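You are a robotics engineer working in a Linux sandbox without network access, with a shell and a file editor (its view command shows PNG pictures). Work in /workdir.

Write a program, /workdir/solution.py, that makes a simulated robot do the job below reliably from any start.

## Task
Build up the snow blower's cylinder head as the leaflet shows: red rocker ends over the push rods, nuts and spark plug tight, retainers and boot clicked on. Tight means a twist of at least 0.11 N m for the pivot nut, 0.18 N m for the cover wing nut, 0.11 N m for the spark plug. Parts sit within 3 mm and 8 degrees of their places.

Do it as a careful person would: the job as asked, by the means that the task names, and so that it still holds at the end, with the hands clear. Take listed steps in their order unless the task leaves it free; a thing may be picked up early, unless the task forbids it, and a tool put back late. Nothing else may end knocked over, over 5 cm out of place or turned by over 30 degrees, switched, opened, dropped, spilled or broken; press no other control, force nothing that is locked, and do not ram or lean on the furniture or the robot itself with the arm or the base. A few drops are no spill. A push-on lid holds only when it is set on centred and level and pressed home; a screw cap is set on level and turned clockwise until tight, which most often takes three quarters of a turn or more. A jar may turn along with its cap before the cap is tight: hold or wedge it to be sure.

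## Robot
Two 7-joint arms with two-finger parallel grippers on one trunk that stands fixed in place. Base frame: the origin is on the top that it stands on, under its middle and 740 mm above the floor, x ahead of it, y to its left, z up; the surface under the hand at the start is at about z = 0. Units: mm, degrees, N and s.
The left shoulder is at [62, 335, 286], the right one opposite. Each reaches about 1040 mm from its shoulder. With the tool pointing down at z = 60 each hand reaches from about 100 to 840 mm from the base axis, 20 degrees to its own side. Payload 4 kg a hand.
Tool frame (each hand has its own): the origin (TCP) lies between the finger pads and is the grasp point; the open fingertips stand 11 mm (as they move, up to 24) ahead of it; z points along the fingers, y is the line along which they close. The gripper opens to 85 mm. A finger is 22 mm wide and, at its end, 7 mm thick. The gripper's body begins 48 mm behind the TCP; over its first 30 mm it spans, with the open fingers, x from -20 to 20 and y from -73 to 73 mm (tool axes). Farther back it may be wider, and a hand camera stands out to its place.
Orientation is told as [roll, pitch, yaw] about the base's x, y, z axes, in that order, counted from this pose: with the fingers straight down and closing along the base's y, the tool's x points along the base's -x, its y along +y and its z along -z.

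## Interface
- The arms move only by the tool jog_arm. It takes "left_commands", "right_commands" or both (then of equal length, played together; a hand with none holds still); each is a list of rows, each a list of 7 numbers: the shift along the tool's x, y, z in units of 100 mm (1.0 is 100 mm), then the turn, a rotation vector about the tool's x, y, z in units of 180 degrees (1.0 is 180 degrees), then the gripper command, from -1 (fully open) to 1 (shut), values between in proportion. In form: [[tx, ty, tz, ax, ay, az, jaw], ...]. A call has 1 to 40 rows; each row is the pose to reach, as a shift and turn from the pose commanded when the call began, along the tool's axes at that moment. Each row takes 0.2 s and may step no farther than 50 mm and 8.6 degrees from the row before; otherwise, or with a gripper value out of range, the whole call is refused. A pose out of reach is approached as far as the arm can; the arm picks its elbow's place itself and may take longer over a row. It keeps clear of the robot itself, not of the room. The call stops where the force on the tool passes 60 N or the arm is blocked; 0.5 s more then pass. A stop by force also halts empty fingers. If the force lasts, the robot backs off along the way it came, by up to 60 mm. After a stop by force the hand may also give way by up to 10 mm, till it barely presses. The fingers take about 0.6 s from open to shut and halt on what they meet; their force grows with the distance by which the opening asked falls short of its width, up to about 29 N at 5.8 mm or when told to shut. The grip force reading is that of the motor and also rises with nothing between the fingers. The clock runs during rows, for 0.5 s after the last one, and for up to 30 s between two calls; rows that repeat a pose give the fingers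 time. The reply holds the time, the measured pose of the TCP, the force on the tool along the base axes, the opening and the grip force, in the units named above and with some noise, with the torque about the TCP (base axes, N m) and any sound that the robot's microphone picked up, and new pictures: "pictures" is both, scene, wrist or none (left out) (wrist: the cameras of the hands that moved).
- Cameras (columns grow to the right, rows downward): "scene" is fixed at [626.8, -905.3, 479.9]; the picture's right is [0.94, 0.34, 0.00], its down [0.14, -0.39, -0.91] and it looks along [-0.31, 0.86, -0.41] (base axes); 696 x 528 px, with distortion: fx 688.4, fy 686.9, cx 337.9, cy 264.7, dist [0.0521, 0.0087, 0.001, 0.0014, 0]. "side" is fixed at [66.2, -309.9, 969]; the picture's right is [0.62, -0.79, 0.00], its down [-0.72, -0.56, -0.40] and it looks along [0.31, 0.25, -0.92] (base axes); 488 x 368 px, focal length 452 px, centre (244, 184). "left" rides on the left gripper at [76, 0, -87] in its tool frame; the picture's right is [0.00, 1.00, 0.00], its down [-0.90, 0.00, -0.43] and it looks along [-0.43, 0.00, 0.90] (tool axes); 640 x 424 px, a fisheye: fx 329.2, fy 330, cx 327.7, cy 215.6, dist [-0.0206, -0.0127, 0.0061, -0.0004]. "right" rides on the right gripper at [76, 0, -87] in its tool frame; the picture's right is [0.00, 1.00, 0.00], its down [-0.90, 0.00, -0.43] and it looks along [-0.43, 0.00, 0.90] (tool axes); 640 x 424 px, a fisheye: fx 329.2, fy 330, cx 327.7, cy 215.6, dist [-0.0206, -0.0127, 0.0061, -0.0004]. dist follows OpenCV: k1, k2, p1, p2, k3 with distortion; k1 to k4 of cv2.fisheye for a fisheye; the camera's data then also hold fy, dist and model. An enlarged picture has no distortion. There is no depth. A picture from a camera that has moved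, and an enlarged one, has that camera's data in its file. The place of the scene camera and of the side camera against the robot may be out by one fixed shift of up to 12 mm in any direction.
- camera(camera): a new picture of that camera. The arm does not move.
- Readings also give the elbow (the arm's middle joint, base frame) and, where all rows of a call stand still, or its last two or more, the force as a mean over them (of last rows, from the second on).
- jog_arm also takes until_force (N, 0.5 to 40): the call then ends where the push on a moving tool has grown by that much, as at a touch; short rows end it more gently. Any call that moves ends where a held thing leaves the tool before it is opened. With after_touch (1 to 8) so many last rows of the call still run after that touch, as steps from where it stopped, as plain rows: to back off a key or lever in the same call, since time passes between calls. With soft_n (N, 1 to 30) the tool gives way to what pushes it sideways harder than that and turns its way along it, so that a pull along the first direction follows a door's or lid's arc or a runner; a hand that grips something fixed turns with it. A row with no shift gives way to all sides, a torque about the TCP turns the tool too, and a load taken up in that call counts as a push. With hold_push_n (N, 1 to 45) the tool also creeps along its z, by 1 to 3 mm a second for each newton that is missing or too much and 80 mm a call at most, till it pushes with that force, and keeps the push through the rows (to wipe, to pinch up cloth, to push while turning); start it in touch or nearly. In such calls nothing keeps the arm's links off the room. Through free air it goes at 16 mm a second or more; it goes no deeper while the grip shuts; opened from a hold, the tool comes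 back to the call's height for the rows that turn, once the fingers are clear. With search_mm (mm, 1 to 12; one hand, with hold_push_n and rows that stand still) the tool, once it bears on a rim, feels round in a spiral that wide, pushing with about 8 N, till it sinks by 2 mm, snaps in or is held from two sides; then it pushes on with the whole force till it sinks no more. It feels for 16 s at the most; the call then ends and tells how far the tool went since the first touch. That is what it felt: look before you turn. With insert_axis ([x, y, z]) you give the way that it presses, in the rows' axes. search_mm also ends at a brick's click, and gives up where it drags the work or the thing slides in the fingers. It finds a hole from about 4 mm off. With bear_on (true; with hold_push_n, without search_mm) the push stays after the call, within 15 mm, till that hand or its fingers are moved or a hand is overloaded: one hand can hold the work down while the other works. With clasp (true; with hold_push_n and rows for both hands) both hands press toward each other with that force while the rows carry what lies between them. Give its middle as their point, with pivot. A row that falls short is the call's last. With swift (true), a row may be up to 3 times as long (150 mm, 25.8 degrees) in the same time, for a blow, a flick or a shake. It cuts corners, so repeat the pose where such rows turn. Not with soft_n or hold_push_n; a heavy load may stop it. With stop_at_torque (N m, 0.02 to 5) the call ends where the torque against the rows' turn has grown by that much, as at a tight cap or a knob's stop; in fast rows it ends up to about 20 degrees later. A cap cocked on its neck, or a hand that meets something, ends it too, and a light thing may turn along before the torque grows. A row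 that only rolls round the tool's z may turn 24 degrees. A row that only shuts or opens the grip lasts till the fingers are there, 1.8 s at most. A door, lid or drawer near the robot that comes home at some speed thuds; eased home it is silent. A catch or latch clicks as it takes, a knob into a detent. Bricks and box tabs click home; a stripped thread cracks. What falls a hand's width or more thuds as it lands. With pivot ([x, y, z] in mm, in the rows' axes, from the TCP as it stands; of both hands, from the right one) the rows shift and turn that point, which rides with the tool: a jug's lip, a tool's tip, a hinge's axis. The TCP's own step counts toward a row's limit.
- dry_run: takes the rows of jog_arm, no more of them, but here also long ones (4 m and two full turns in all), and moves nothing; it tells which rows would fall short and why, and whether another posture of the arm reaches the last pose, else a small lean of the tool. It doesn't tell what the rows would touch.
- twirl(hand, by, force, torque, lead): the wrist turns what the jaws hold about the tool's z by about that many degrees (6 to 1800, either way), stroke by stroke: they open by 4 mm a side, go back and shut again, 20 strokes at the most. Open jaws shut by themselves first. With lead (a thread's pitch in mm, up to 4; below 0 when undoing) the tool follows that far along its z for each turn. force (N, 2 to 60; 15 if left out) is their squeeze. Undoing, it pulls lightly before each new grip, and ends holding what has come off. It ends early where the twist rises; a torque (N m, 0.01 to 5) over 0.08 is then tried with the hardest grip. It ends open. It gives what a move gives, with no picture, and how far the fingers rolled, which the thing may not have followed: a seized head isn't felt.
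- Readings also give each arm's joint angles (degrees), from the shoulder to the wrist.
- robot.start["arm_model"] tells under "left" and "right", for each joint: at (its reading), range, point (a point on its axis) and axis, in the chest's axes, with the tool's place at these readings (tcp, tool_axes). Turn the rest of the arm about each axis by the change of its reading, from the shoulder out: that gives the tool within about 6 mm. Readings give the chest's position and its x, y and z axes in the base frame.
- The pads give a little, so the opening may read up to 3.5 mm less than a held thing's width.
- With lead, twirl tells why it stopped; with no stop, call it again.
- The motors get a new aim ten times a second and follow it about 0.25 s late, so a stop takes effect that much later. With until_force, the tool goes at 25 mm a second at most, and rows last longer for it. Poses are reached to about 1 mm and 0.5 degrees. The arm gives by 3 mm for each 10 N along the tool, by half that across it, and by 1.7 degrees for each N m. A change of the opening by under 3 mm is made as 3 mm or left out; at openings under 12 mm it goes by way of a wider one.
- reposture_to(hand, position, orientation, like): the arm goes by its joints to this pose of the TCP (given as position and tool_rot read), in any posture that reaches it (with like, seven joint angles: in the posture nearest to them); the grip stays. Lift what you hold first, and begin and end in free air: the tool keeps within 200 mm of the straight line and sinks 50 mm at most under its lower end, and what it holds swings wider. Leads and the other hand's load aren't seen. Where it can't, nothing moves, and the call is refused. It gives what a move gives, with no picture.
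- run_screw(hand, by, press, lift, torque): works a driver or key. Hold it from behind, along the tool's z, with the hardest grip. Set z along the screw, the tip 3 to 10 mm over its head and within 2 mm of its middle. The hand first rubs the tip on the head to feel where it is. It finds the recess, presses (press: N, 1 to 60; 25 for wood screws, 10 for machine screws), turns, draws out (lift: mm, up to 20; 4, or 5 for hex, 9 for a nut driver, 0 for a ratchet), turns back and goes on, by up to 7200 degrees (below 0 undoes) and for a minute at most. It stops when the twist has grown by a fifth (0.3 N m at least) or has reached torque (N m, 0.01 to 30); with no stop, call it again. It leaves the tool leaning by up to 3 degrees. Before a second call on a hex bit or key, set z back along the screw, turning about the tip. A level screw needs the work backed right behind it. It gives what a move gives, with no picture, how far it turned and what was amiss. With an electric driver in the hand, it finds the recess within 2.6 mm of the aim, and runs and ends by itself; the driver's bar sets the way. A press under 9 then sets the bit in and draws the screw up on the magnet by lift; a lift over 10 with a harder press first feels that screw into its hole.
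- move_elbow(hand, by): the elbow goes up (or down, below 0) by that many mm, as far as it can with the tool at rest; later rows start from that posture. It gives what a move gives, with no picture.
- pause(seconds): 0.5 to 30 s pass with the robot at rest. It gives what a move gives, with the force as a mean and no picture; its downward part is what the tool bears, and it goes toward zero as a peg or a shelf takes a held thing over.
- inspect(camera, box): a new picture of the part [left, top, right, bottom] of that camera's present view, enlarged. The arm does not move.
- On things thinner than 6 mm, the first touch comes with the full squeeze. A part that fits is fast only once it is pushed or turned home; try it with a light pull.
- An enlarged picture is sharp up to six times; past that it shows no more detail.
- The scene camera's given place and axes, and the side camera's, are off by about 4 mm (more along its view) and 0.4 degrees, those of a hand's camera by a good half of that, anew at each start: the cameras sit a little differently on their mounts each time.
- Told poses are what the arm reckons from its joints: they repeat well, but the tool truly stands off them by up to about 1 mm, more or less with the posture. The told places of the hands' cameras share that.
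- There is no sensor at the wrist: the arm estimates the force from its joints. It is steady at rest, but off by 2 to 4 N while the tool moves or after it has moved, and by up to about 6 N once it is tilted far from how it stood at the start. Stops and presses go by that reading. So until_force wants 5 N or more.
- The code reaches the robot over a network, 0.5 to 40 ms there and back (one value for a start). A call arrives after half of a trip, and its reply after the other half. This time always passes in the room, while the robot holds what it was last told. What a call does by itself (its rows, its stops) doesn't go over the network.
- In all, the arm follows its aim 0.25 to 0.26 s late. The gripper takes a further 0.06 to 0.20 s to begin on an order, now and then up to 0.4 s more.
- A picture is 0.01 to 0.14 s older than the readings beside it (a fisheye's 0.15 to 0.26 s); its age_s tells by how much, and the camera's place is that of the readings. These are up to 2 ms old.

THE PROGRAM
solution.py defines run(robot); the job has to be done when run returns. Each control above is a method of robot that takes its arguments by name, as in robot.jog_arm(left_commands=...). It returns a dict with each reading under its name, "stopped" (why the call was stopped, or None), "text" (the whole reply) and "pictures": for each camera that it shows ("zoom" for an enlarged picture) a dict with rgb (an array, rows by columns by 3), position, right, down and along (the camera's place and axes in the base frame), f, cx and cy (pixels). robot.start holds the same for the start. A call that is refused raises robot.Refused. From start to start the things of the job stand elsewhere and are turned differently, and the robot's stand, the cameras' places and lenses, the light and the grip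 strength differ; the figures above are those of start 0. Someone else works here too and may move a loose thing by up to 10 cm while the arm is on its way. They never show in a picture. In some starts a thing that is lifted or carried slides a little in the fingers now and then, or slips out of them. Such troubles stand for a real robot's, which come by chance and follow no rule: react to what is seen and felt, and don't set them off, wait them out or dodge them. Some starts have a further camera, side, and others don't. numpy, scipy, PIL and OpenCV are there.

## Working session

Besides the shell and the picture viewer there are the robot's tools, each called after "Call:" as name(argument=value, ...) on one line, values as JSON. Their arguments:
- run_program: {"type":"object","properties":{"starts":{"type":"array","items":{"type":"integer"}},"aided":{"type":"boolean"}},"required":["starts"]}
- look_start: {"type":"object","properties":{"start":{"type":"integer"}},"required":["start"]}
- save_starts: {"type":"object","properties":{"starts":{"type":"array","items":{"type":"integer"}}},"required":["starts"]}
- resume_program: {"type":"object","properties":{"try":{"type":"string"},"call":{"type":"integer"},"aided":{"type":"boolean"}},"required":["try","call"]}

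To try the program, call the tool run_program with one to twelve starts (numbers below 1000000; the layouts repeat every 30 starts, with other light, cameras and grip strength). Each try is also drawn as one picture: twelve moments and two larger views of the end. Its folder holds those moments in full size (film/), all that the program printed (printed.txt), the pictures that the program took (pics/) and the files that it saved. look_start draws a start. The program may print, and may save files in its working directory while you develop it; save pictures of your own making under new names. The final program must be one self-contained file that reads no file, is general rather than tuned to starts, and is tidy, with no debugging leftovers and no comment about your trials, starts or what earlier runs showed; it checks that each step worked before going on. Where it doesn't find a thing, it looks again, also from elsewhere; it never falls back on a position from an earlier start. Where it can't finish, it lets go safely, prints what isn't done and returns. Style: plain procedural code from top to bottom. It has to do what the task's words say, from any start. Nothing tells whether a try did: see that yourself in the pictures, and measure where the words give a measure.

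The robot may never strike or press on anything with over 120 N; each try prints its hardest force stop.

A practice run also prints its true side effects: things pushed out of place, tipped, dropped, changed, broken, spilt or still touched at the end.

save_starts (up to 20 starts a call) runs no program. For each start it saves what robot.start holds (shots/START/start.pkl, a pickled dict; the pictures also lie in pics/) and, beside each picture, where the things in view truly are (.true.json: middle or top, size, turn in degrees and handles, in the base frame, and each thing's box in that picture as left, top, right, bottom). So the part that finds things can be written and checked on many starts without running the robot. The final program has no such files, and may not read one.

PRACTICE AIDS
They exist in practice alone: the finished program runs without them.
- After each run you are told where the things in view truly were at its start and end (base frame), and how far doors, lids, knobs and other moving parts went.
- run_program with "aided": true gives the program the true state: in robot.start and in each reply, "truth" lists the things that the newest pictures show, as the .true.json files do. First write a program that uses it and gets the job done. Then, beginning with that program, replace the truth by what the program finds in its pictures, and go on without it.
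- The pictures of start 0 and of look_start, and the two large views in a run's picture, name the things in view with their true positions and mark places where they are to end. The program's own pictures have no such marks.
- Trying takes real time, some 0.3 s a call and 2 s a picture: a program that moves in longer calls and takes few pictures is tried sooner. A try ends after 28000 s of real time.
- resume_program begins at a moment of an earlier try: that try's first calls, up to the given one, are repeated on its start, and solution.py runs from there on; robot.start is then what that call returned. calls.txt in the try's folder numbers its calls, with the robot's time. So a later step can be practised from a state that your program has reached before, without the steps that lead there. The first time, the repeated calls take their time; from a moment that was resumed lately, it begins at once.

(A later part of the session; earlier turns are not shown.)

```bash
cd /workdir; cat src/10_geometry.py src/20_models.py src/30_arms.py
```

```text
import cv2
import numpy as np
from scipy.spatial import ConvexHull, cKDTree
from scipy.spatial.transform import Rotation

# --------------------------------------------------------------------------------------
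# Geometry. Units are mm and degrees; a pose is a 4x4 matrix.
# --------------------------------------------------------------------------------------

X, Y, Z = np.eye(3)
FLIP = np.diag([1.0, -1.0, -1.0, 1.0])


def unit(v):
    v = np.asarray(v, float)
    return v / (np.linalg.norm(v, axis=-1, keepdims=True) + 1e-12)


def norm(v):
    return float(np.linalg.norm(v))


def angle(a, b):
    return float(np.degrees(np.arccos(np.clip(unit(a) @ unit(b), -1, 1))))


def wrap(degrees):
    return (degrees + 180) % 360 - 180


def turn(rotvec):
    return cv2.Rodrigues(np.radians(np.asarray(rotvec, float)))[0]


def rotvec_of(R):
    return np.degrees(Rotation.from_matrix(R[:3, :3]).as_rotvec())


def turn_between(a, b):
    axis = np.cross(a, b)
    if norm(axis) < 1e-9:
        axis = np.cross(a, X if abs(a[0]) < 0.9 else Y)
    return turn(unit(axis) * angle(a, b))


def pose(R=None, p=(0, 0, 0)):
    T = np.eye(4)
    if R is not None:
        T[:3, :3] = R[:3, :3]
    T[:3, 3] = p
    return T


def upright(x, y, z, yaw):
    return pose(turn(Z * yaw), (x, y, z))


def yaw_of(T):
    return float(np.degrees(np.arctan2(T[1, 0], T[0, 0])))


def levelled(T):
    return upright(T[0, 3], T[1, 3], 0, yaw_of(T))


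def inv(T):
    return pose(T[:3, :3].T, -T[:3, :3].T @ T[:3, 3])


def apply(T, points):
    return np.asarray(points, float) @ T[:3, :3].T + T[:3, 3]


def shifted(T, by):
    return pose(T, T[:3, 3] + by)


def nudged(T, step):
    """The pose after a shift step[:3] and a turn step[3:] about its own origin."""
    return pose(turn(step[3:]) @ T[:3, :3], T[:3, 3] + step[:3])


def step_between(A, B):
    return np.r_[B[:3, 3] - A[:3, 3], rotvec_of(B[:3, :3] @ A[:3, :3].T)]


# --------------------------------------------------------------------------------------
# Shapes are unions of convex solids, with sample points on their edges and faces.
# --------------------------------------------------------------------------------------


def solid(points, colour, traced=True):
    """The convex hull of the points. Only a traced solid's edges are sought in pictures."""
    points = np.asarray(points, float)
    hull = ConvexHull(points)
    normals = hull.equations[:, :3]
    face, corner = np.nonzero((hull.neighbors > np.arange(len(normals))[:, None])
                              & ((normals[:, None] * normals[hull.neighbors]).sum(axis=2) < 0.99999))
    edges = np.stack([points[hull.simplices[face, corner - 1]], points[hull.simplices[face, corner - 2]],
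                      normals[face], normals[hull.neighbors[face, corner]]], axis=1)
    return {"corners": points[hull.vertices], "middle": points.mean(axis=0), "faces": points[hull.simplices], "edges": edges,
            "planes": np.unique(hull.equations.round(6), axis=0), "colour": colour, "traced": traced}


def block(xs, ys, zs, colour, traced=True):
    return solid([(x, y, z) for x in xs for y in ys for z in zs], colour, traced)


def lathe(profile, colour, at=(0, 0), sides=36, phase=0, traced=True):
    """A convex solid of revolution about z; the profile lists (radius, height)."""
    a = np.radians(phase + np.arange(sides) * 360 / sides)
    return solid([(at[0] + r * np.cos(t), at[1] + r * np.sin(t), z) for r, z in profile for t in a], colour, traced)


def post(radius, z0, z1, colour, at=(0, 0), **more):
    return lathe([(radius, z0), (radius, z1)], colour, at, **more)


def inside(body, points, depth):
    within = ((points > body["corners"].min(axis=0)) & (points < body["corners"].max(axis=0))).all(axis=1)
    within[within] = (points[within] @ body["planes"][:, :3].T + body["planes"][:, 3]).max(axis=1) < -depth
    return within


def face_points(body, spacing):
    """Points spread over the faces, in strips along each triangle's longest side."""
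    found = []
    for corners in body["faces"]:
        sides = np.linalg.norm(corners - corners[[1, 2, 0]], axis=1)
        a, b, c = np.roll(corners, -sides.argmax(), axis=0)
        u = np.linspace(0, 1, int(sides.max() / spacing * 1.3) + 2)[:, None, None]
        v = np.linspace(0, 1, int(sides.min() / spacing * 1.3) + 2)[None, :, None]
        tip, near, far = (a, b, c) if sides.argmin() == (sides.argmax() + 1) % 3 else (b, a, c)
        found.append((tip + u * (near - tip + v * (far - near))).reshape(-1, 3))
    points = np.concatenate(found)
    return points[np.unique(np.round(points / spacing) @ [1, 1e3, 1e6], return_index=True)[1]]


def shape(solids, holes=(), trace_step=1.5, cloud_step=2.5):
    """Holes are (x, y, z, radius, side): round mouths that open along side * z."""
    rows = [np.zeros((0, 14))]
    for body in solids:
        if body["traced"]:
            length = np.linalg.norm(body["edges"][:, 1] - body["edges"][:, 0], axis=1)
            count = np.maximum(1, np.round(length / trace_step)).astype(int)
            a, b, n1, n2 = np.repeat(body["edges"], count, axis=0).transpose(1, 0, 2)
            share = np.concatenate([(np.arange(n) + 0.5) / n for n in count])[:, None]
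            rows.append(np.c_[a + share * (b - a), unit(b - a), n1, n2, np.repeat(np.minimum(1, length / trace_step), count),
                              np.zeros(len(a))])
    for x, y, z, radius, side in holes:
        for t in np.linspace(0, 2 * np.pi, 24, endpoint=False):
            c, s = np.cos(t), np.sin(t)
            rows.append([[x + radius * c, y + radius * s, z, -s, c, 0, 0, 0, side, 0, 0, side, 1, 1]])
    rows = np.concatenate(rows)
    cloud = np.concatenate([face_points(body, cloud_step) for body in solids])
    for body in solids:
        rows = rows[~inside(body, rows[:, :3], 0.05)]
        cloud = cloud[~inside(body, cloud, 0.05)]
    corners = np.concatenate([body["corners"] for body in solids])
    return {"solids": solids, "holes": holes, "points": rows[:, :3], "along": rows[:, 3:6], "n1": rows[:, 6:9],
            "n2": rows[:, 9:12], "weight": rows[:, 12],
            "sharp": ((rows[:, 6:9] * rows[:, 9:12]).sum(1) < 0.8) | (rows[:, 13] > 0),
            "cloud": np.concatenate([cloud, corners]), "corners": corners,
            "radius": np.linalg.norm(corners, axis=1).max()}


def hidden_by(solids, points, eye):
    """Which of the points the solids hide from the eye (all in the solids' frame)."""
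    hidden = np.zeros(len(points), bool)
    sight = unit(points - eye)
    for body in solids:
        middle = body["middle"]
        reach = np.linalg.norm(body["corners"] - middle, axis=1).max()
        near = np.flatnonzero(~hidden & (norm(middle - eye) ** 2 - (sight @ (middle - eye)) ** 2 < reach ** 2))
        if len(near):
            normals, offsets = body["planes"][:, :3], body["planes"][:, 3] + 0.08
            a, b = points[near] @ normals.T + offsets, normals @ eye + offsets
            t = a / np.where(np.abs(a - b) < 1e-9, 1e-9, a - b)
            enter = np.where(a > 0, np.where(b < 0, t, 2), 0).max(axis=1)
            leave = np.where((a <= 0) & (b > 0), t, 1).min(axis=1)
            hidden[near] = enter < leave
    return hidden


# --------------------------------------------------------------------------------------
# The things of the job. A part's origin is its middle, and its z points up once it is fitted.
# --------------------------------------------------------------------------------------

DECK = 52.0
VALVES_X = (0.0, -48.0)
VALVE_Y, ROD_Y = -30.0, 30.0
CENTRE_STUD = (-24.0, 0.0)
PLUG_HOLE = (66.0, 0.0)
STEM_TOP, SEAT, STUD_TOP, CENTRE_STUD_TOP, BOSS_TOP = 86.0, 86.9, 109.1, 144.4, 56.0


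def head_shape():
    solids = [block((-100, 100), (-75, 75), (0, 18.3), "pine"),
              block((-84, 84), (-57, 57), (18.3, DECK), "deck"),
              block((-83.8, 83.8), (-60.7, 60.7), (46.5, 48.4), "deck"),
              block((-83, 83), (-60, 60), (22, 47), "deck", False),
              post(11.5, DECK, BOSS_TOP, "deck", PLUG_HOLE),
              lathe([(3, DECK), (3, CENTRE_STUD_TOP - 1.2), (1.8, CENTRE_STUD_TOP)], "steel", CENTRE_STUD, 24)]
    holes = [(*PLUG_HOLE, BOSS_TOP, 7.2, 1)]
    for side in (-1, 1):
        solids += [post(7.4, DECK, 57.2, "dark", (70, 42 * side), sides=6, phase=30),
                   block((-70.5, 22.5), (46.6 * side, 48.5 * side), (DECK, 57.3), "deck"),
                   block((-24 + 44.6 * side, -24 + 46.5 * side), (-46.6, 46.6), (DECK, 57.3), "deck")]
    for x in VALVES_X:
        solids += [lathe([(6.7, DECK), (6.7, 59.6), (3.1, 62.2)], "brass", (x, VALVE_Y), 24),
                   lathe([(2.95, DECK), (2.95, STEM_TOP - 1), (2, STEM_TOP)], "steel", (x, VALVE_Y), 24),
                   lathe([(2.95, SEAT), (2.95, STUD_TOP - 1), (2, STUD_TOP)], "dark", (x, 0), 24),
                   block((x - 10.5, x + 10.5), (-6.65, 6.65), (DECK, SEAT), "deck"),
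                   block((x - 10.5, x - 8.7), (-6.65, 6.65), (SEAT, 92.1), "deck"),
                   block((x + 8.7, x + 10.5), (-6.65, 6.65), (SEAT, 92.1), "deck")]
        holes.append((x, ROD_Y, DECK, 3.5, 1))
    return shape(solids, holes, 2.5, 3)


def bore(radius, z0, z1):
    return [(0, 0, z0, radius, -1), (0, 0, z1, radius, 1)]


def drum(radius, half, chamfer, colour):
    return lathe([(radius - chamfer, -half), (radius, chamfer - half), (radius, half - chamfer), (radius - chamfer, half)], colour)


def make_shapes():
    wing = ((6, -7.9), (6, -1.1), (13.9, 9.1), (18.7, 8.2), (18.7, 0.7), (13, -5.9))
    wings = [solid([(side * x, y, z) for x, z in wing for y in (-2, 2)], "steel") for side in (-1, 1)]
    nose = solid([(x, y, z) for x in (-5, 5)
                  for y, z in ((-11.9, -6.5), (-11.9, 4.4), (-29.1, 0.4), (-36, -2.5), (-36, -6.5))], "dark")
    tail = solid([(side * (6 - cut), y, z) for side in (-1, 1) for cut, z in ((1.5, -6.5), (0, -5), (0, 0), (1.5, 1.55))
                  for y in (11.9, 36 - cut)], "dark")
    ribs = [block((-38, 38), (y - 1.2, y + 1.2), (26.3, 27.6), "orange") for y in (-42, -34, -26, 26, 34, 42)]
    return {
        "head": head_shape(),
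        "spring": shape([post(10.05, -10.5, 10.5, "dark")], bore(7.35, -10.5, 10.5)),
        "retainer": shape([drum(10.95, 3.9, 0.55, "gold")], bore(4.85, -3.9, 3.9)),
        "rod": shape([lathe([(1.5, -33.2), (3, -31.7), (3, 31.7), (1.5, 33.2)], "steel", sides=24)]),
        "rocker": shape([block((-6.85, 6.85), (-11.9, 11.9), (-6.5, 4.45), "dark"), tail, nose,
                         post(4.65, 1.55, 6, "red", (0, 30), sides=6, phase=30)], bore(3.7, -6.5, 4.45)),
        "nut": shape([post(8.25, -6.3, 6.3, "steel")], [(0, 0, -6.3, 4.3, -1), (0, 0, 6.3, 3.4, 1)]),
        "plug": shape([lathe([(5.3, -29.8), (6.75, -28.35), (6.75, -16.8)], "dark"),
                       post(11.5, -16.8, -5.9, "steel", sides=6, phase=30), lathe([(6, -5.9), (6, 20.7), (4.5, 22.2)], "white"),
                       lathe([(3, 22.2), (3, 29.2), (2.4, 29.8)], "steel", sides=24)]),
        "cover": shape([block((-50.9, 50.9), (-52.9, 52.9), (-39.3, 26.3), "orange"), post(14.8, 26.3, 39.3, "orange"), *ribs],
                       [(0, 0, 39.3, 3.75, 1)], 3, 4),
        "wing nut": shape([post(8, -9.1, 1.1, "steel"), *wings], bore(3.4, -9.1, 1.1)),
        "boot": shape([lathe([(10, -20), (10, 16.9), (7, 20)], "dark")], [(0, 0, -20, 6.85, -1)]),
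        "small board": shape([block((-99.7, 99.7), (-84.7, 84.7), (0, 11.7), "board"),
                              *[post(10.5, 11.7, 31.6, "pine", (x, 60)) for x in (-80, 80)],
                              *[post(5.6, 11.7, 19.8, "pine", (x, -62.4)) for x in (-27, 27)]], (), 3, 3),
        "large board": shape([block((-109.7, 109.7), (-84.7, 84.7), (0, 11.7), "board"),
                              post(14.2, 11.7, 23, "pine", (-68.5, 60)), post(4.5, 11.7, 20.7, "pine", (-68.5, 0))], (), 3, 3),
        "leaflet": shape([solid([(x, y + t, z) for x in (-210, 210) for y, z in ((0, 0), (140, 264)) for t in (0, 4)],
                                "paper")], (), 8, 10),
        "trunk": shape([post(52, 0, 45, "robot", traced=False), post(48, 45, 64, "robot", traced=False),
                        post(34, 64, 86, "robot", traced=False), block((-115, 70), (-28, 28), (84, 105), "robot", False),
                        solid([(x + 18 * np.cos(t), 18 * np.sin(t), z) for x, z in ((0, 105), (-110, 750))
                               for t in np.arange(12) * np.pi / 6], "robot", False)], (), 3, 5),
        "arm base": shape([post(58, 0, 345, "robot", sides=16, traced=False)], (), 3, 8),
    }


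SHAPES = make_shapes()


def fingertip(gap):
    """How far the fingertips stand ahead of the TCP at this opening."""
    return float(np.sqrt(57.5 ** 2 - (gap / 2 - 5.7) ** 2) - 33)


def finger_solids(narrow, wide):
    """The room that the fingers take up between two openings."""
    solids = []
    inner, outer, tip, back = narrow / 2, wide / 2, fingertip(narrow), fingertip(wide)
    for side in (-1, 1):
        for section in ([(11, inner, tip), (11, outer + 7.5, tip), (11, inner, back - 42), (11, outer + 7.5, back - 42)],
                        [(8, outer + 6, tip - 3), (8, outer + 13, tip - 3), (13.5, outer + 6, back - 40),
                         (13.5, outer + 27, back - 40)],
                        [(19.5, inner, tip - 41.5), (19.5, outer + 14, tip - 41.5), (19.5, outer + 33, tip - 46),
                         (19.5, max(63, outer + 33), -58), (19.5, 70, -98), (19.5, 5, -98)]):
            solids.append(solid([(s * x, side * y, z) for x, y, z in section for s in (-1, 1)], "robot", False))
    return solids


PALM = [block((-20, 20), (-36, 36), (-80, -52), "robot", False),
        lathe([(30, -78), (39, -95), (39, -140)], "robot", sides=12, traced=False),
        solid([(x, y, z) for x, z in ((35, -122), (60, -98), (88, -88), (101, -116), (40, -142)) for y in (-16, 16)],
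              "robot", False),
        block((-68, -35), (-16, 16), (-136, -87), "robot", False),
        block((0, 76), (-49, 49), (-182, -140), "robot", False),
        post(49, -360, -140, "robot", sides=12, traced=False)]


# --------------------------------------------------------------------------------------
# What is known during a run
# --------------------------------------------------------------------------------------

HANDS = ("left", "right")
OPEN = 85.3
DOWN = np.diag([-1.0, 1.0, -1.0])    # the tool's axes with the fingers straight down
state = {}      # the robot, its latest reading, each hand's commanded opening, the bench's axes
things = {}     # name -> {"kind", "pose"} for everything that has been located


class Trouble(Exception):
    """A step did not work as planned."""


def control(name, **arguments):
    reply = getattr(state["robot"], name)(**arguments)
    if "right_position" in reply:
        state["reading"] = reply
    heard = " ".join(line for line in reply["text"].split("\n") if line.startswith("heard"))
    state["clicked"] |= "snap" in heard or "click" in heard
    return reply
< truncated lines 319-384 >
...d - 15,
               163 - abs(roll_of(hand, T)))


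def joint_chain(hand, joints):
    """The tool's pose at these joint angles, and for each joint its axis and a point on it."""
    model = state["arm model"][hand]
    T, axes, points = pose(None, state["reading"]["chest position"]), [], []
    for joint, at, axis, point in zip(joints, model["at"], model["axis"], model["point"]):
        axes.append(T[:3, :3] @ axis)
        points.append(apply(T, point))
        R = turn(np.array(axis) * (joint - at))
        T = T @ pose(R, point - R @ point)
    return T @ pose(np.transpose(model["tool_axes"]), model["tcp"]), np.array(axes), np.array(points)


def best_posture(hand, T):
    """The joint angles for this tool pose with the elbow as high as it goes."""
    side = 1 if hand == "right" else -1
    elbow, wrist = arm_line(hand, T[:3, 3], T[:3, 2])
    heading = np.degrees(np.arctan2(*(wrist - shoulder(hand))[1::-1]))
    lean = np.degrees(np.arctan2(*((elbow - shoulder(hand)) @ turn(Z * heading))[::2]))
    bend = angle(elbow - shoulder(hand), wrist - elbow)
    R = turn(Y * -(lean + bend)) @ turn(Z * -heading) @ T[:3, :3]
    twist = np.degrees(np.arctan2(R[1, 2], R[0, 2]))
    pitch = angle(R[:, 2], Z)
    roll = yaw_of(turn(Y * -pitch) @ turn(Z * -twist) @ R) - 180
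    return np.array([side * heading, lean, 0, bend, -side * twist, pitch, -side * wrap(roll)])


def postures_along(hand, path):
    """The joint angles now and after each row. The arm moves its joints as little as it can, so its elbow drifts."""
    postures = [np.array(state["reading"][hand + "_joint angles"], float)]
    for T in path:
        here, axes, points = joint_chain(hand, postures[-1])
        slopes = np.c_[np.radians(np.cross(axes, here[:3, 3] - points)), axes].T
        postures.append(postures[-1] + np.linalg.pinv(slopes) @ step_between(here, T))
    return postures


def elbow_room(hand, joints):
    return BACK_WALL - 50 - apply(inv(state["bench"]), joint_chain(hand, joints)[2][3])[1]


def is_strained(hand, joints):
    """Whether the elbow has drifted far or toward the wall, or the shoulder has wound up."""
    T, _, points = joint_chain(hand, joints)
    drift = norm(points[3] - arm_line(hand, T[:3, 3], T[:3, 2])[0])
    return drift > (35 if elbow_room(hand, joints) < 40 else 110) or max(abs(joints[0]), abs(joints[2])) > 140


def hull_of(solids):
    return {"planes": np.concatenate([body["planes"] for body in solids]).astype(np.float32),
            "starts": np.cumsum([0] + [len(body["planes"]) for body in solids[:-1]]),
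            "corners": np.concatenate([body["corners"] for body in solids])}


PALM_HULL = hull_of(PALM)
FINGER_HULLS = {}


def finger_hull(narrow, wide):
    key = (round(narrow), round(wide))
    if key not in FINGER_HULLS:
        FINGER_HULLS[key] = hull_of(finger_solids(*key))
    return FINGER_HULLS[key]


def hull_distance(hull, points):
    """A lower bound of the distance from the points to the hull, in its own frame (30 at most)."""
    near = points[((points > hull["corners"].min(axis=0) - 30) & (points < hull["corners"].max(axis=0) + 30)).all(axis=1)]
    if not len(near):
        return 30.0
    heights = hull["planes"][:, :3] @ near.T.astype(np.float32) + hull["planes"][:, 3:]
    return min(30.0, min(float(part.max(axis=0).min()) for part in np.split(heights, hull["starts"][1:])))


def obstacles(but=(), around=None, radius=420):
    cloud = np.concatenate([apply(thing["pose"], SHAPES[thing["kind"]]["cloud"])
                            for name, thing in things.items() if name not in but])
    return cloud if around is None else cloud[np.linalg.norm(cloud - around, axis=1) < radius]


def finger_clearance(T, narrow, wide, cloud):
    hull = finger_hull(narrow, wide)
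    return min(apply(T, hull["corners"])[:, 2].min(), hull_distance(hull, apply(inv(T), cloud)))


def palm_clearance(T, cloud):
    return min(apply(T, PALM_HULL["corners"])[:, 2].min(), hull_distance(PALM_HULL, apply(inv(T), cloud)))


def room_round(T, gap, load, cloud):
    """The clearance of the hand and of a load that hangs this far below the TCP."""
    return min(palm_clearance(T, cloud), finger_clearance(T, gap, gap, cloud),
               finger_clearance(shifted(T, -Z * load), gap, gap, cloud))


def arm_points(hand, T):
    elbow, wrist = arm_line(hand, T[:3, 3], T[:3, 2])
    return np.concatenate([np.linspace(shoulder(hand), elbow, 5)[2:], np.linspace(elbow, wrist, 6),
                           np.linspace(wrist, T[:3, 3] - 50 * T[:3, 2], 5)])


def wall_clearance(hand, T):
    if "bench" not in state:
        return 100.0
    to_bench = inv(state["bench"])
    corners = np.concatenate([PALM_HULL["corners"], finger_hull(OPEN, OPEN)["corners"]])
    return BACK_WALL - max(apply(to_bench, arm_points(hand, T))[:, 1].max() + 60, apply(to_bench @ T, corners)[:, 1].max())


def arm_clearance(hand, T):
    """How far the arm's links stay from the back wall, the trunk's pole and the other arm."""
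    pole = np.linspace((0, 0, 105), (-110, 0, 750), 14)
    links = arm_points(hand, T)[:-2, None]
    return min(wall_clearance(hand, T), np.linalg.norm(links - pole, axis=2).min() - 72,
               np.linalg.norm(links - state["idle"][other(hand)], axis=2).min() - 120)


def note_idle(hand):
    """Notes where this arm stands while the other one works."""
    state["idle"][hand] = np.concatenate([np.linspace(shoulder(hand), state["reading"][hand + "_elbow"], 8),
                                          arm_points(hand, tool_pose(hand))[3:]])


def pose_is_free(hand, T, cloud, gap=OPEN, margin=12):
    return (arm_clearance(hand, T) > 0 and palm_clearance(T, cloud) > margin
            and finger_clearance(T, gap, gap, cloud) > margin)


def among(T, poses, shift, twist):
    return any(norm(T[:3, 3] - A[:3, 3]) < shift and norm(step_between(T, A)[3:]) < twist for A in poses)


# --------------------------------------------------------------------------------------
# Moving
# --------------------------------------------------------------------------------------

CRUISE = 185    # the height at which a hand and its load clear everything on the bench
ROLL_STEP = 12  # the roll a row that the last joint can follow by itself


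def jaw_of(hand):
    return float(np.clip(1 - 2 * state["opening"][hand] / OPEN, -1, 1))


def rows_for(hand, path):
    to_tool = inv(tool_pose(hand))
    return [[*map(float, np.r_[(to_tool @ T)[:3, 3] / 100, rotvec_of(to_tool @ T) / 180]), jaw_of(hand)] for T in path]


def follow(hand, path, **options):
    """Runs through the poses, one a row. Tells whether the hand got to the end."""
    size = 25 if len(path) > 36 else 36
    for first in range(0, len(path), size):
        part = path[first:first + size]
        part = straight(tool_pose(hand), part[0], 48)[:-1] + part
        reply = control("jog_arm", **{hand + "_commands": rows_for(hand, part)}, **options)
        short = norm(tool_pose(hand)[:3, 3] - part[-1][:3, 3]) > 10 or "out of reach" in reply["text"]
        if reply["stopped"] or short:
            return False
    return True


def straight(A, B, stride=45.0):
    step = step_between(A, B)
    n = int(max(1, np.ceil(norm(step[:3]) / stride), np.ceil(norm(step[3:]) / 8.2)))
    return [nudged(A, step * (i + 1) / n) for i in range(n)]


def glide(hand, T, stride=45.0, rest=0, **options):
    return follow(hand, straight(tool_pose(hand), T, stride) + [T] * rest, **options)


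def set_opening(hand, gap):
    state["opening"][hand] = gap
    follow(hand, [tool_pose(hand)])


def sweep(hand, A, B, via=()):
    """Poses from A to B through the points via, with the wrist rolling the way that its joint allows."""
    roll_a, roll_b = roll_of(hand, A), roll_of(hand, B)
    if abs(roll_a) > 120:
        last_joint = state["reading"][hand + "_joint angles"][6] * (1 if hand == "right" else -1)
        roll_a = last_joint + wrap(roll_a - last_joint)
    knots = np.array([A[:3, 3], *via, B[:3, 3]])
    marks = np.r_[0, np.cumsum(np.linalg.norm(np.diff(knots, axis=0), axis=1) + 1e-3)]
    n = int(max(1, marks[-1] / 43, abs(roll_b - roll_a) / ROLL_STEP))
    while True:
        path = [rolled(hand, np.array([np.interp(t * marks[-1], marks, knots[:, i]) for i in range(3)]),
                       unit((1 - t) * A[:3, 2] + t * B[:3, 2]), (1 - t) * roll_a + t * roll_b)
                for t in np.linspace(0, 1, n + 1)]
        steps = np.array([step_between(a, b) for a, b in zip(path, path[1:])])
        excess = max(np.linalg.norm(steps[:, :3], axis=1).max() / 45, np.linalg.norm(steps[:, 3:], axis=1).max() / 7.8)
        if excess <= 1 or n > 150:
            return path[1:] if excess <= 1 else []
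        n = max(n + 1, int(n * min(excess, 1.5)))


def crossing(hand, start, goal, load):
    """The freest way over the things on the bench, and its margin. The load hangs that far below the TCP."""
    cloud = obstacles(but=[state["held"][hand]])[::3]
    gap = max(state["opening"][hand], finger_gap(hand))
    outward = unit(((start[:3, 3] + goal[:3, 3]) / 2 - shoulder(hand)) * [1, 1, 0])
    ends = min(10, reach_margin(hand, start), reach_margin(hand, goal))
    walls = min(5, arm_clearance(hand, start), arm_clearance(hand, goal))
    best, best_margin = [], -np.inf
    for height in (0, CRUISE + load, CRUISE + load + 60):
        A, B = [T if T[2, 3] >= height else shifted(T, Z * (height - T[2, 3])) for T in (start, goal)]
        for bulge in (0, 80, 160):
            across = sweep(hand, A, B, [(A[:3, 3] + B[:3, 3]) / 2 + outward * bulge] if bulge else ())
            margin = min([min(reach_margin(hand, T) - ends + 8, arm_clearance(hand, T) - walls + 3,
                              3 * (norm(T[:3, 3] - WRIST * T[:3, 2] - shoulder(hand)) - FOLDED),
                              room_round(T, gap, load, cloud) - 15) for T in across], default=-np.inf)
            if margin > best_margin:
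                best_margin = margin
                best = (straight(start, A) if A is not start else []) + across + (straight(B, goal) if B is not goal else [])
            if margin >= 0:
                return best, margin
    return best, best_margin


def route(hand, goal, load):
    """A free way to the goal, if need be by way of a place high in front of the arm."""
    start = tool_pose(hand)
    path, margin = crossing(hand, start, goal, load)
    for yaw in range(-75, 76, 25) if margin < -4 else ():
        hub = rolled(hand, shoulder(hand) + 380 * turn(Z * yaw) @ X + 20 * Z, -Z, roll_of(hand, goal) / 2)
        if arm_clearance(hand, hub) > 0 and margin < -4:
            (there, first), (on, second) = crossing(hand, start, hub, load), crossing(hand, hub, goal, load)
            if min(first, second) > margin:
                path, margin = there + on, min(first, second)
    if margin < -12:
        raise Trouble("there is no free way for the %s hand" % hand)
    return path


def can_straighten(hand, joints, load):
    """Whether the arm can go from these joint angles to its best posture, with the tool swinging freely meanwhile."""
    T = joint_chain(hand, joints)[0]
    goal = best_posture(hand, T)
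    if np.abs(goal - joints)[:3].max() < 12 or np.abs(goal).max() > 170:
        return False
    cloud = obstacles([state["held"][hand]], T[:3, 3])[::3]
    gap = max(state["opening"][hand], finger_gap(hand))
    for between in np.linspace(joints, goal, 10)[1:-1]:
        A = joint_chain(hand, between)[0]
        if (norm(A[:3, 3] - T[:3, 3]) > 120 or A[2, 3] < T[2, 3] - 35 or room_round(A, gap, load, cloud) < 14
                or elbow_room(hand, between) < min(0, elbow_room(hand, joints)) or wall_clearance(hand, A) < -5):
            return False
    return True


def arrive(hand, path):
    if not follow(hand, path + path[-1:]):
        raise Trouble("the %s hand was stopped on its way" % hand)


def drive(hand, path, load=0):
    """Follows a long path, with halts to straighten the arm's posture before it gets strained."""
    for _ in range(4):
        postures = postures_along(hand, path)
        first = next((row for row, joints in enumerate(postures) if is_strained(hand, joints)), None)
        rows = [] if first is None else [*range(first - 1, -1, -1), *range(first, len(postures))]
        halt = next((row for row in rows if can_straighten(hand, postures[row], load)), None)
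        if halt is None:
            break
        arrive(hand, path[:halt])
        T, path = tool_pose(hand), path[halt:]
        log("straighten", hand, postures[halt].round())
        try:
            control("reposture_to", hand=hand, position=T[:3, 3].tolist(), like=best_posture(hand, T).tolist(),
                    orientation=Rotation.from_matrix(T[:3, :3] @ DOWN).as_euler("xyz", degrees=True).tolist())
        except state["robot"].Refused:
            control("move_elbow", hand=hand, by=300)
    arrive(hand, path)


def travel(hand, goal, load=0, opening=None):
    """Takes the hand to the goal by a free way. The fingers narrow to the opening as it sets out, or widen at the goal."""
    path = route(hand, goal, load)
    if opening is not None:
        state["opening"][hand] = min(opening, state["opening"][hand])
    drive(hand, path + [goal], load)
    if opening is not None and opening > state["opening"][hand]:
        set_opening(hand, opening)


def ready_pose(hand):
    """A pose high over the bench, close to the arm's own base and clear of the wall."""
    cloud = obstacles()[::5]
    poses = [rolled(hand, shoulder(hand) + 330 * turn(Z * yaw) @ X + 40 * Z, -Z, 0) for yaw in range(-25, -85, -8)]
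    return max(poses, key=lambda T: min(wall_clearance(hand, T), finger_clearance(T, OPEN, OPEN, cloud), 25))


def park(hand):
    """Raises the arm out of the other one's way."""
    if not state["parked"][hand]:
        ready = ready_pose(hand)
        travel(hand, ready)
        away = state["bench"][:3, 0] if hand == "right" else unit((ready[:3, 3] - shoulder(hand)) * [1, 1, 0])
        drive(hand, sweep(hand, tool_pose(hand), rolled(hand, shoulder(hand) + 500 * away + 610 * Z, away, 0)))
        state["parked"][hand] = True
        note_idle(hand)


def activate(hand):
    park(other(hand))
    if state["parked"][hand]:
        drive(hand, sweep(hand, tool_pose(hand), ready_pose(hand)))
        state["parked"][hand] = False
    state["hand"] = hand


def begin(robot):
    state.clear()
    things.clear()
    state.update(robot=robot, reading=robot.start, opening={hand: OPEN for hand in HANDS},
                 held={hand: None for hand in HANDS}, parked={hand: False for hand in HANDS},
                 lens=robot.start["pictures"], mount={hand: np.zeros(6) for hand in HANDS}, hand="right", idle={},
                 clicked=False, lost={}, shunned=[])
    state["arm model"] = robot.start["arm_model"]
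    things["trunk"] = {"kind": "trunk", "pose": np.eye(4)}
    for hand in HANDS:
        note_idle(hand)
        things[hand + " base"] = {"kind": "arm base", "pose": pose(None, shoulder(hand) * [1, 1, 0])}
```

```bash
cd /workdir; sed -n 20,95p src/30_arms.py; cat src/40_cameras.py src/50_fitting.py
```

```text
    if "right_position" in reply:
        state["reading"] = reply
    heard = " ".join(line for line in reply["text"].split("\n") if line.startswith("heard"))
    state["clicked"] |= "snap" in heard or "click" in heard
    return reply


def tool_pose(hand):
    reading = state["reading"]
    R = Rotation.from_euler("xyz", reading[hand + "_tool_rot"], degrees=True).as_matrix()
    return pose(R @ DOWN, reading[hand + "_position"])


def finger_gap(hand):
    return state["reading"][hand + "_finger_gap"]


def tool_force(hand):
    return np.array(state["reading"][hand + "_contact_force"], float)


def other(hand):
    return HANDS[hand == "left"]


# --------------------------------------------------------------------------------------
# Reach and clearance
# --------------------------------------------------------------------------------------

UPPER_ARM, FOREARM, WRIST = 421.0, 314.5, 309.5
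FOLDED = 247        # the nearest that the wrist comes to the shoulder
BACK_WALL = 265     # the bench's post and back wall stand this far behind the row of parts boards


def shoulder(hand):
    return np.array([60.0, 330.0 if hand == "left" else -330.0, 286.0])


def arm_line(hand, position, axis):
    """Elbow and wrist for a TCP position and tool axis, with the elbow as high as it goes."""
    wrist = position - WRIST * axis
    span = np.clip(norm(wrist - shoulder(hand)), 120, UPPER_ARM + FOREARM - 1)
    out = unit(wrist - shoulder(hand))
    along = (span ** 2 + UPPER_ARM ** 2 - FOREARM ** 2) / (2 * span)
    return shoulder(hand) + along * out + np.sqrt(UPPER_ARM ** 2 - along ** 2) * unit(Z - out * out[2]), wrist


def forearm(hand, position, axis):
    """The forearm's direction, taken to lean outward a little even where it hangs straight down."""
    elbow, wrist = arm_line(hand, position, axis)
    along, outward = unit(wrist - elbow), unit((wrist - shoulder(hand)) * [1, 1, 0])
    return unit(along + outward * max(0, 0.5 - along @ outward))


def rolled(hand, position, axis, roll):
    """The tool pose at which the last joint stands at about this angle."""
    y = unit(np.cross(axis, forearm(hand, position, axis)))
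    R = np.column_stack([np.cross(y, axis), y, axis])
    return pose(R @ turn(-Z * roll), position)


def roll_of(hand, T):
    R = rolled(hand, T[:3, 3], T[:3, 2], 0)[:3, :3].T @ T[:3, :3]
    return -yaw_of(R)


def reach_margin(hand, T):
    """Roughly how many degrees the arm stays inside its limits at this tool pose."""
    out = T[:3, 3] - WRIST * T[:3, 2] - shoulder(hand)
    bend = angle(forearm(hand, T[:3, 3], T[:3, 2]), T[:3, 2])
    return min((norm(out) - FOLDED) / 2, (718 - norm(out)) / 2, (norm(out[:2]) - 90) / 3, 114 - bend, bend - 15,
               163 - abs(roll_of(hand, T)))


def joint_chain(hand, joints):
    """The tool's pose at these joint angles, and for each joint its axis and a point on it."""


# --------------------------------------------------------------------------------------
# Pictures. A view is an enlarged, undistorted picture of a hand camera with that camera's pose.
# --------------------------------------------------------------------------------------

CAMERA = pose(np.column_stack([Y, unit([-0.9026, 0, -0.4305]), unit([-0.4305, 0, 0.9026])]), (76, 0, -87))
PROBES = np.array([(0, 0, 0), (9, 0, 0), (-9, 0, 0), (0, 9, 0), (0, -9, 0)])


def mount(hand):
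    """The camera's pose on the hand, with the correction found by calibration."""
    return CAMERA @ nudged(np.eye(4), state["mount"][hand])


def fisheye_pixels(hand, rays):
    lens = state["lens"][hand]
    off_axis = np.hypot(rays[:, 0], rays[:, 1]) + 1e-9
    theta = np.arctan2(off_axis, rays[:, 2])
    bent = theta * np.polyval([*lens["dist"][::-1], 1], theta ** 2)
    return rays[:, :2] * (bent / off_axis)[:, None] * (lens["f"], lens["fy"]) + (lens["cx"], lens["cy"])


def snap(hand, target, radius):
    """A view of the ball of this radius round the target."""
    middle = apply(inv(tool_pose(hand) @ mount(hand)), target)
    u, v = fisheye_pixels(hand, middle[None])[0]
    half = max(36, state["lens"][hand]["f"] * np.arctan(radius / norm(middle)))
    height, width = state["lens"][hand]["rgb"].shape[:2]
    u, v = np.clip(u, 0, width), np.clip(v, 0, height)
    box = [int(max(0, u - half)), int(max(0, v - half)), int(min(width, u + half)), int(min(height, v + half))]
    picture = control("inspect", camera=hand, box=box)["pictures"]["zoom"]
    return make_view(picture, hand, tool_pose(hand), finger_gap(hand))


def make_view(picture, hand, tool, gap):
    return aligned({"hand": hand, "tool": tool, "gap": gap, "f": picture["f"], "rgb": picture["rgb"],
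                    "centre": np.array([picture["cx"], picture["cy"]]),
                    "smooth": cv2.GaussianBlur(picture["rgb"].astype(np.float32), (0, 0), 0.8)})


def aligned(view, slack=np.zeros(6)):
    """The view with its camera's pose as the latest calibration has it."""
    return {**view, "pose": view["tool"] @ mount(view["hand"]) @ nudged(np.eye(4), slack)}


def pixels(view, points):
    local = apply(inv(view["pose"]), points)
    return local[..., :2] / np.maximum(local[..., 2:], 1) * view["f"] + view["centre"]


def eye_of(view):
    return view["pose"][:3, 3]


def sight_is_clear(eye, target, but=()):
    for name, thing in things.items():
        if name not in but and thing["kind"] in ("head", "cover", "trunk", "leaflet", "arm base"):
            to_thing = inv(thing["pose"])
            if hidden_by(SHAPES[thing["kind"]]["solids"], apply(to_thing, target + PROBES), apply(to_thing, eye)).any():
                return False
    return True


def viewpoints(hand, target, distance, leans, but):
    """Free tool poses from which the camera sees the target a little above its picture's middle."""
    cloud = obstacles(but=[state["held"][hand]], around=target, radius=distance + 300)[::3]
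    sight = CAMERA[:3, :3] @ unit([0, -0.14, 1])
    found = []
    for lean in leans:
        for yaw in range(0, 360, 20):
            R = turn(Z * yaw) @ turn(Y * lean) @ DOWN
            eye = target - distance * R @ sight
            T = pose(R, eye - R @ CAMERA[:3, 3])
            before_trunk = min(T[0, 3], T[0, 3] - WRIST * T[0, 2]) > 30
            if (before_trunk and reach_margin(hand, T) > 8 and pose_is_free(hand, T, cloud, margin=18)
                    and sight_is_clear(eye, target, but) and not among(T, state["shunned"], 40, 25)):
                found.append(T)
    return found


def effort(hand, T):
    """About how many seconds the hand needs to get there."""
    now = tool_pose(hand)
    return max(norm(T[:3, 3] - now[:3, 3]) / 220, abs(roll_of(hand, T) - roll_of(hand, now)) / 42)


def sight_from(T, target):
    return target - apply(T, CAMERA[:3, 3])


def pick_viewpoints(hand, target, candidates, count, apart, seen_from=()):
    """Viewpoints that are near at hand and whose lines of sight lie about this many degrees apart."""
    chosen, sights = [], [target - eye for eye in seen_from]
    while candidates and len(chosen) < count:
        best = min(candidates, key=lambda T: effort(hand, T)
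                   + 0.5 * sum(max(0, apart - angle(sight_from(T, target), s)) for s in sights))
        candidates = [T for T in candidates if T is not best]
        chosen.append(best)
        sights.append(sight_from(best, target))
    return chosen


def look_at(hand, target, radius, distance, count=2, but=(), seen_from=()):
    """Views of the ball round the target from up to this many sides."""
    candidates = viewpoints(hand, target, distance, (-12, 0, 14, 28) if distance < 350 else (0, 14, 28, 40), but)
    chosen = pick_viewpoints(hand, target, candidates, count, 38 if distance < 350 else 25, seen_from)
    chosen.sort(key=lambda T: roll_of(hand, T))
    if chosen and effort(hand, chosen[-1]) < effort(hand, chosen[0]):
        chosen.reverse()
    views = []
    for T in chosen:
        try:
            travel(hand, T, opening=OPEN)
            views.append(snap(hand, target, radius))
        except Trouble as error:
            log("SHUNNED", error, T[:3, 3])
            state["shunned"].append(T)
    return views


# --------------------------------------------------------------------------------------
# Fitting a shape's edges to the edges in views
# --------------------------------------------------------------------------------------


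def outline(form, T, view, covers=()):
    """Indices of the shape's edge points that the view shows. Covers are (solids, pose) that may hide them."""
    eye = apply(inv(T), eye_of(view))
    first, second = [((eye - form["points"]) * form[side]).sum(axis=1) > 0 for side in ("n1", "n2")]
    shown = np.flatnonzero((first != second) | (first & form["sharp"]))
    at = pixels(view, apply(T, form["points"][shown]))
    shown = shown[((at > 3) & (at < np.array(view["rgb"].shape[1::-1]) - 4)).all(axis=1)]
    for solids, place in [(form["solids"], T), *covers]:
        to_cover = inv(place)
        shown = shown[~hidden_by(solids, apply(to_cover @ T, form["points"][shown]), apply(to_cover, eye_of(view)))]
    return shown


def edge_evidence(form, T, view, reach, covers=()):
    """For each shown edge point, the strength and offset of the picture's edges across it."""
    shown = outline(form, T, view, covers)
    points = apply(T, form["points"][shown])
    at = pixels(view, points)
    along = unit(pixels(view, points + 0.01 * form["along"][shown] @ T[:3, :3].T) - at)
    across = along[:, ::-1] * (-1, 1)
    steps = np.arange(-reach - 2, reach + 3)
    profile = np.zeros((len(shown), len(steps), 3), np.float32)
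    for aside in (-2, 0, 2) if len(shown) else ():
        probes = (at + aside * along)[:, None] + steps[:, None] * across[:, None]
        profile += cv2.remap(view["smooth"], probes.astype(np.float32), None, cv2.INTER_LINEAR,
                             borderMode=cv2.BORDER_REPLICATE) / 3
    slope = np.linalg.norm(profile[:, 2:] - profile[:, :-2], axis=2) / (profile.mean(axis=(1, 2))[:, None] + 20)
    before, here, after = slope[:, :-2], slope[:, 1:-1], slope[:, 2:]
    return {"points": points, "across": across, "weight": form["weight"][shown], "shown": shown,
            "strength": np.where((here > before) & (here >= after), here ** 2 / (here ** 2 + 0.12 ** 2), 0),
            "offset": steps[2:-2] + np.clip(0.5 * (before - after) / np.minimum(before - 2 * here + after, -1e-9), -0.5, 0.5)}


def edge_motion(view, evidence):
    """How the edge points move across their edges per mm that they move in the camera's axes, and their places."""
    local = apply(inv(view["pose"]), evidence["points"])
    across = evidence["across"]
    return np.c_[across, -(across * local[:, :2]).sum(axis=1) / local[:, 2]] * view["f"] / local[:, 2:], local


def pose_slopes(view, evidence, origin):
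    slopes = edge_motion(view, evidence)[0] @ view["pose"][:3, :3].T
    return np.c_[slopes, np.radians(np.cross(evidence["points"] - origin, slopes))]


def camera_slopes(view, evidence):
    slopes, local = edge_motion(view, evidence)
    return np.c_[-slopes, -np.radians(np.cross(local, slopes))]


def settle(slopes, evidence, reach, firmness, pull):
    """The step that lays the edge points on the picture's edges, with the prior (firmness, pull)."""
    strength, offset, weight = [np.concatenate([e[key] for e in evidence]) for key in ("strength", "offset", "weight")]
    step = np.zeros(slopes.shape[1])
    for width in np.geomspace(reach / 2, max(0.8, reach / 8), 8):
        match = strength * np.exp(-0.5 * ((offset - (slopes @ step)[:, None]) / width) ** 2)
        total = match.sum(axis=1) + 1e-9
        trust = 0.2 * weight * total / (total + 0.25) / width ** 2
        step = np.linalg.solve(slopes.T @ (slopes * trust[:, None]) + firmness,
                               slopes.T @ (trust * (match * offset).sum(axis=1) / total) + firmness @ pull)
    return step


def firmness_of(spread, axes=np.eye(3)):
    """The prior for a pose that may be off by this spread of shift and turn along the axes."""
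    both = np.kron(np.eye(2), axes[:3, :3])
    return both @ np.diag(np.array(spread, float) ** -2) @ both.T


def refine(form, T, views, firmness, reaches=(16, 8, 4), covers=(), guess=None):
    """Moves the pose until the shape's edges lie on the edges in the views."""
    guess = T if guess is None else guess
    for reach in reaches:
        evidence = [edge_evidence(form, T, view, reach, covers) for view in views]
        slopes = np.concatenate([pose_slopes(view, e, T[:3, 3]) for view, e in zip(views, evidence)])
        T = nudged(T, settle(slopes, evidence, reach, firmness, step_between(T, guess)))
    return T


def edge_match(form, T, views, covers=(), width=1.5):
    """The share of the shape's shown edges that the views confirm."""
    confirmed = total = 0
    for view in views:
        e = edge_evidence(form, T, view, int(3 * width), covers)
        confirmed += e["weight"] @ (e["strength"] * np.exp(-0.5 * (e["offset"] / width) ** 2)).max(axis=1)
        total += e["weight"].sum()
    return float(confirmed / (total + 3))


def calibrate(hand, T, views, covers=()):
    """Finds the error of the hand camera's mount from views of the head. Gives the head's pose."""
    guess, slack = T, np.zeros((len(views), 6))
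    firmness = np.diag(np.r_[10, 10, 0.1, 0.03, 0.03, 5, 1.8, 1.8, 3.5, 0.2, 0.2, 0.2,
                             np.tile([0.25] * 3 + [0.04] * 3, len(views))] ** -2)
    for reach in (16, 10, 6, 4, 16, 10, 6, 4, 4):
        posed = [aligned(view, extra) for view, extra in zip(views, slack)]
        evidence = [edge_evidence(SHAPES["head"], T, view, reach, covers) for view in posed]
        rows = []
        for i, (view, e) in enumerate(zip(posed, evidence)):
            own = camera_slopes(view, e)
            rows.append(np.c_[pose_slopes(view, e, T[:3, 3]), own, np.kron(np.eye(len(views))[i], own)])
        step = settle(np.concatenate(rows), evidence, reach, firmness,
                      np.r_[step_between(T, guess), -state["mount"][hand], -slack.ravel()])
        T = nudged(T, step[:6])
        state["mount"][hand] = state["mount"][hand] + step[6:12]
        slack += step[12:].reshape(-1, 6)
    return levelled(T)
```

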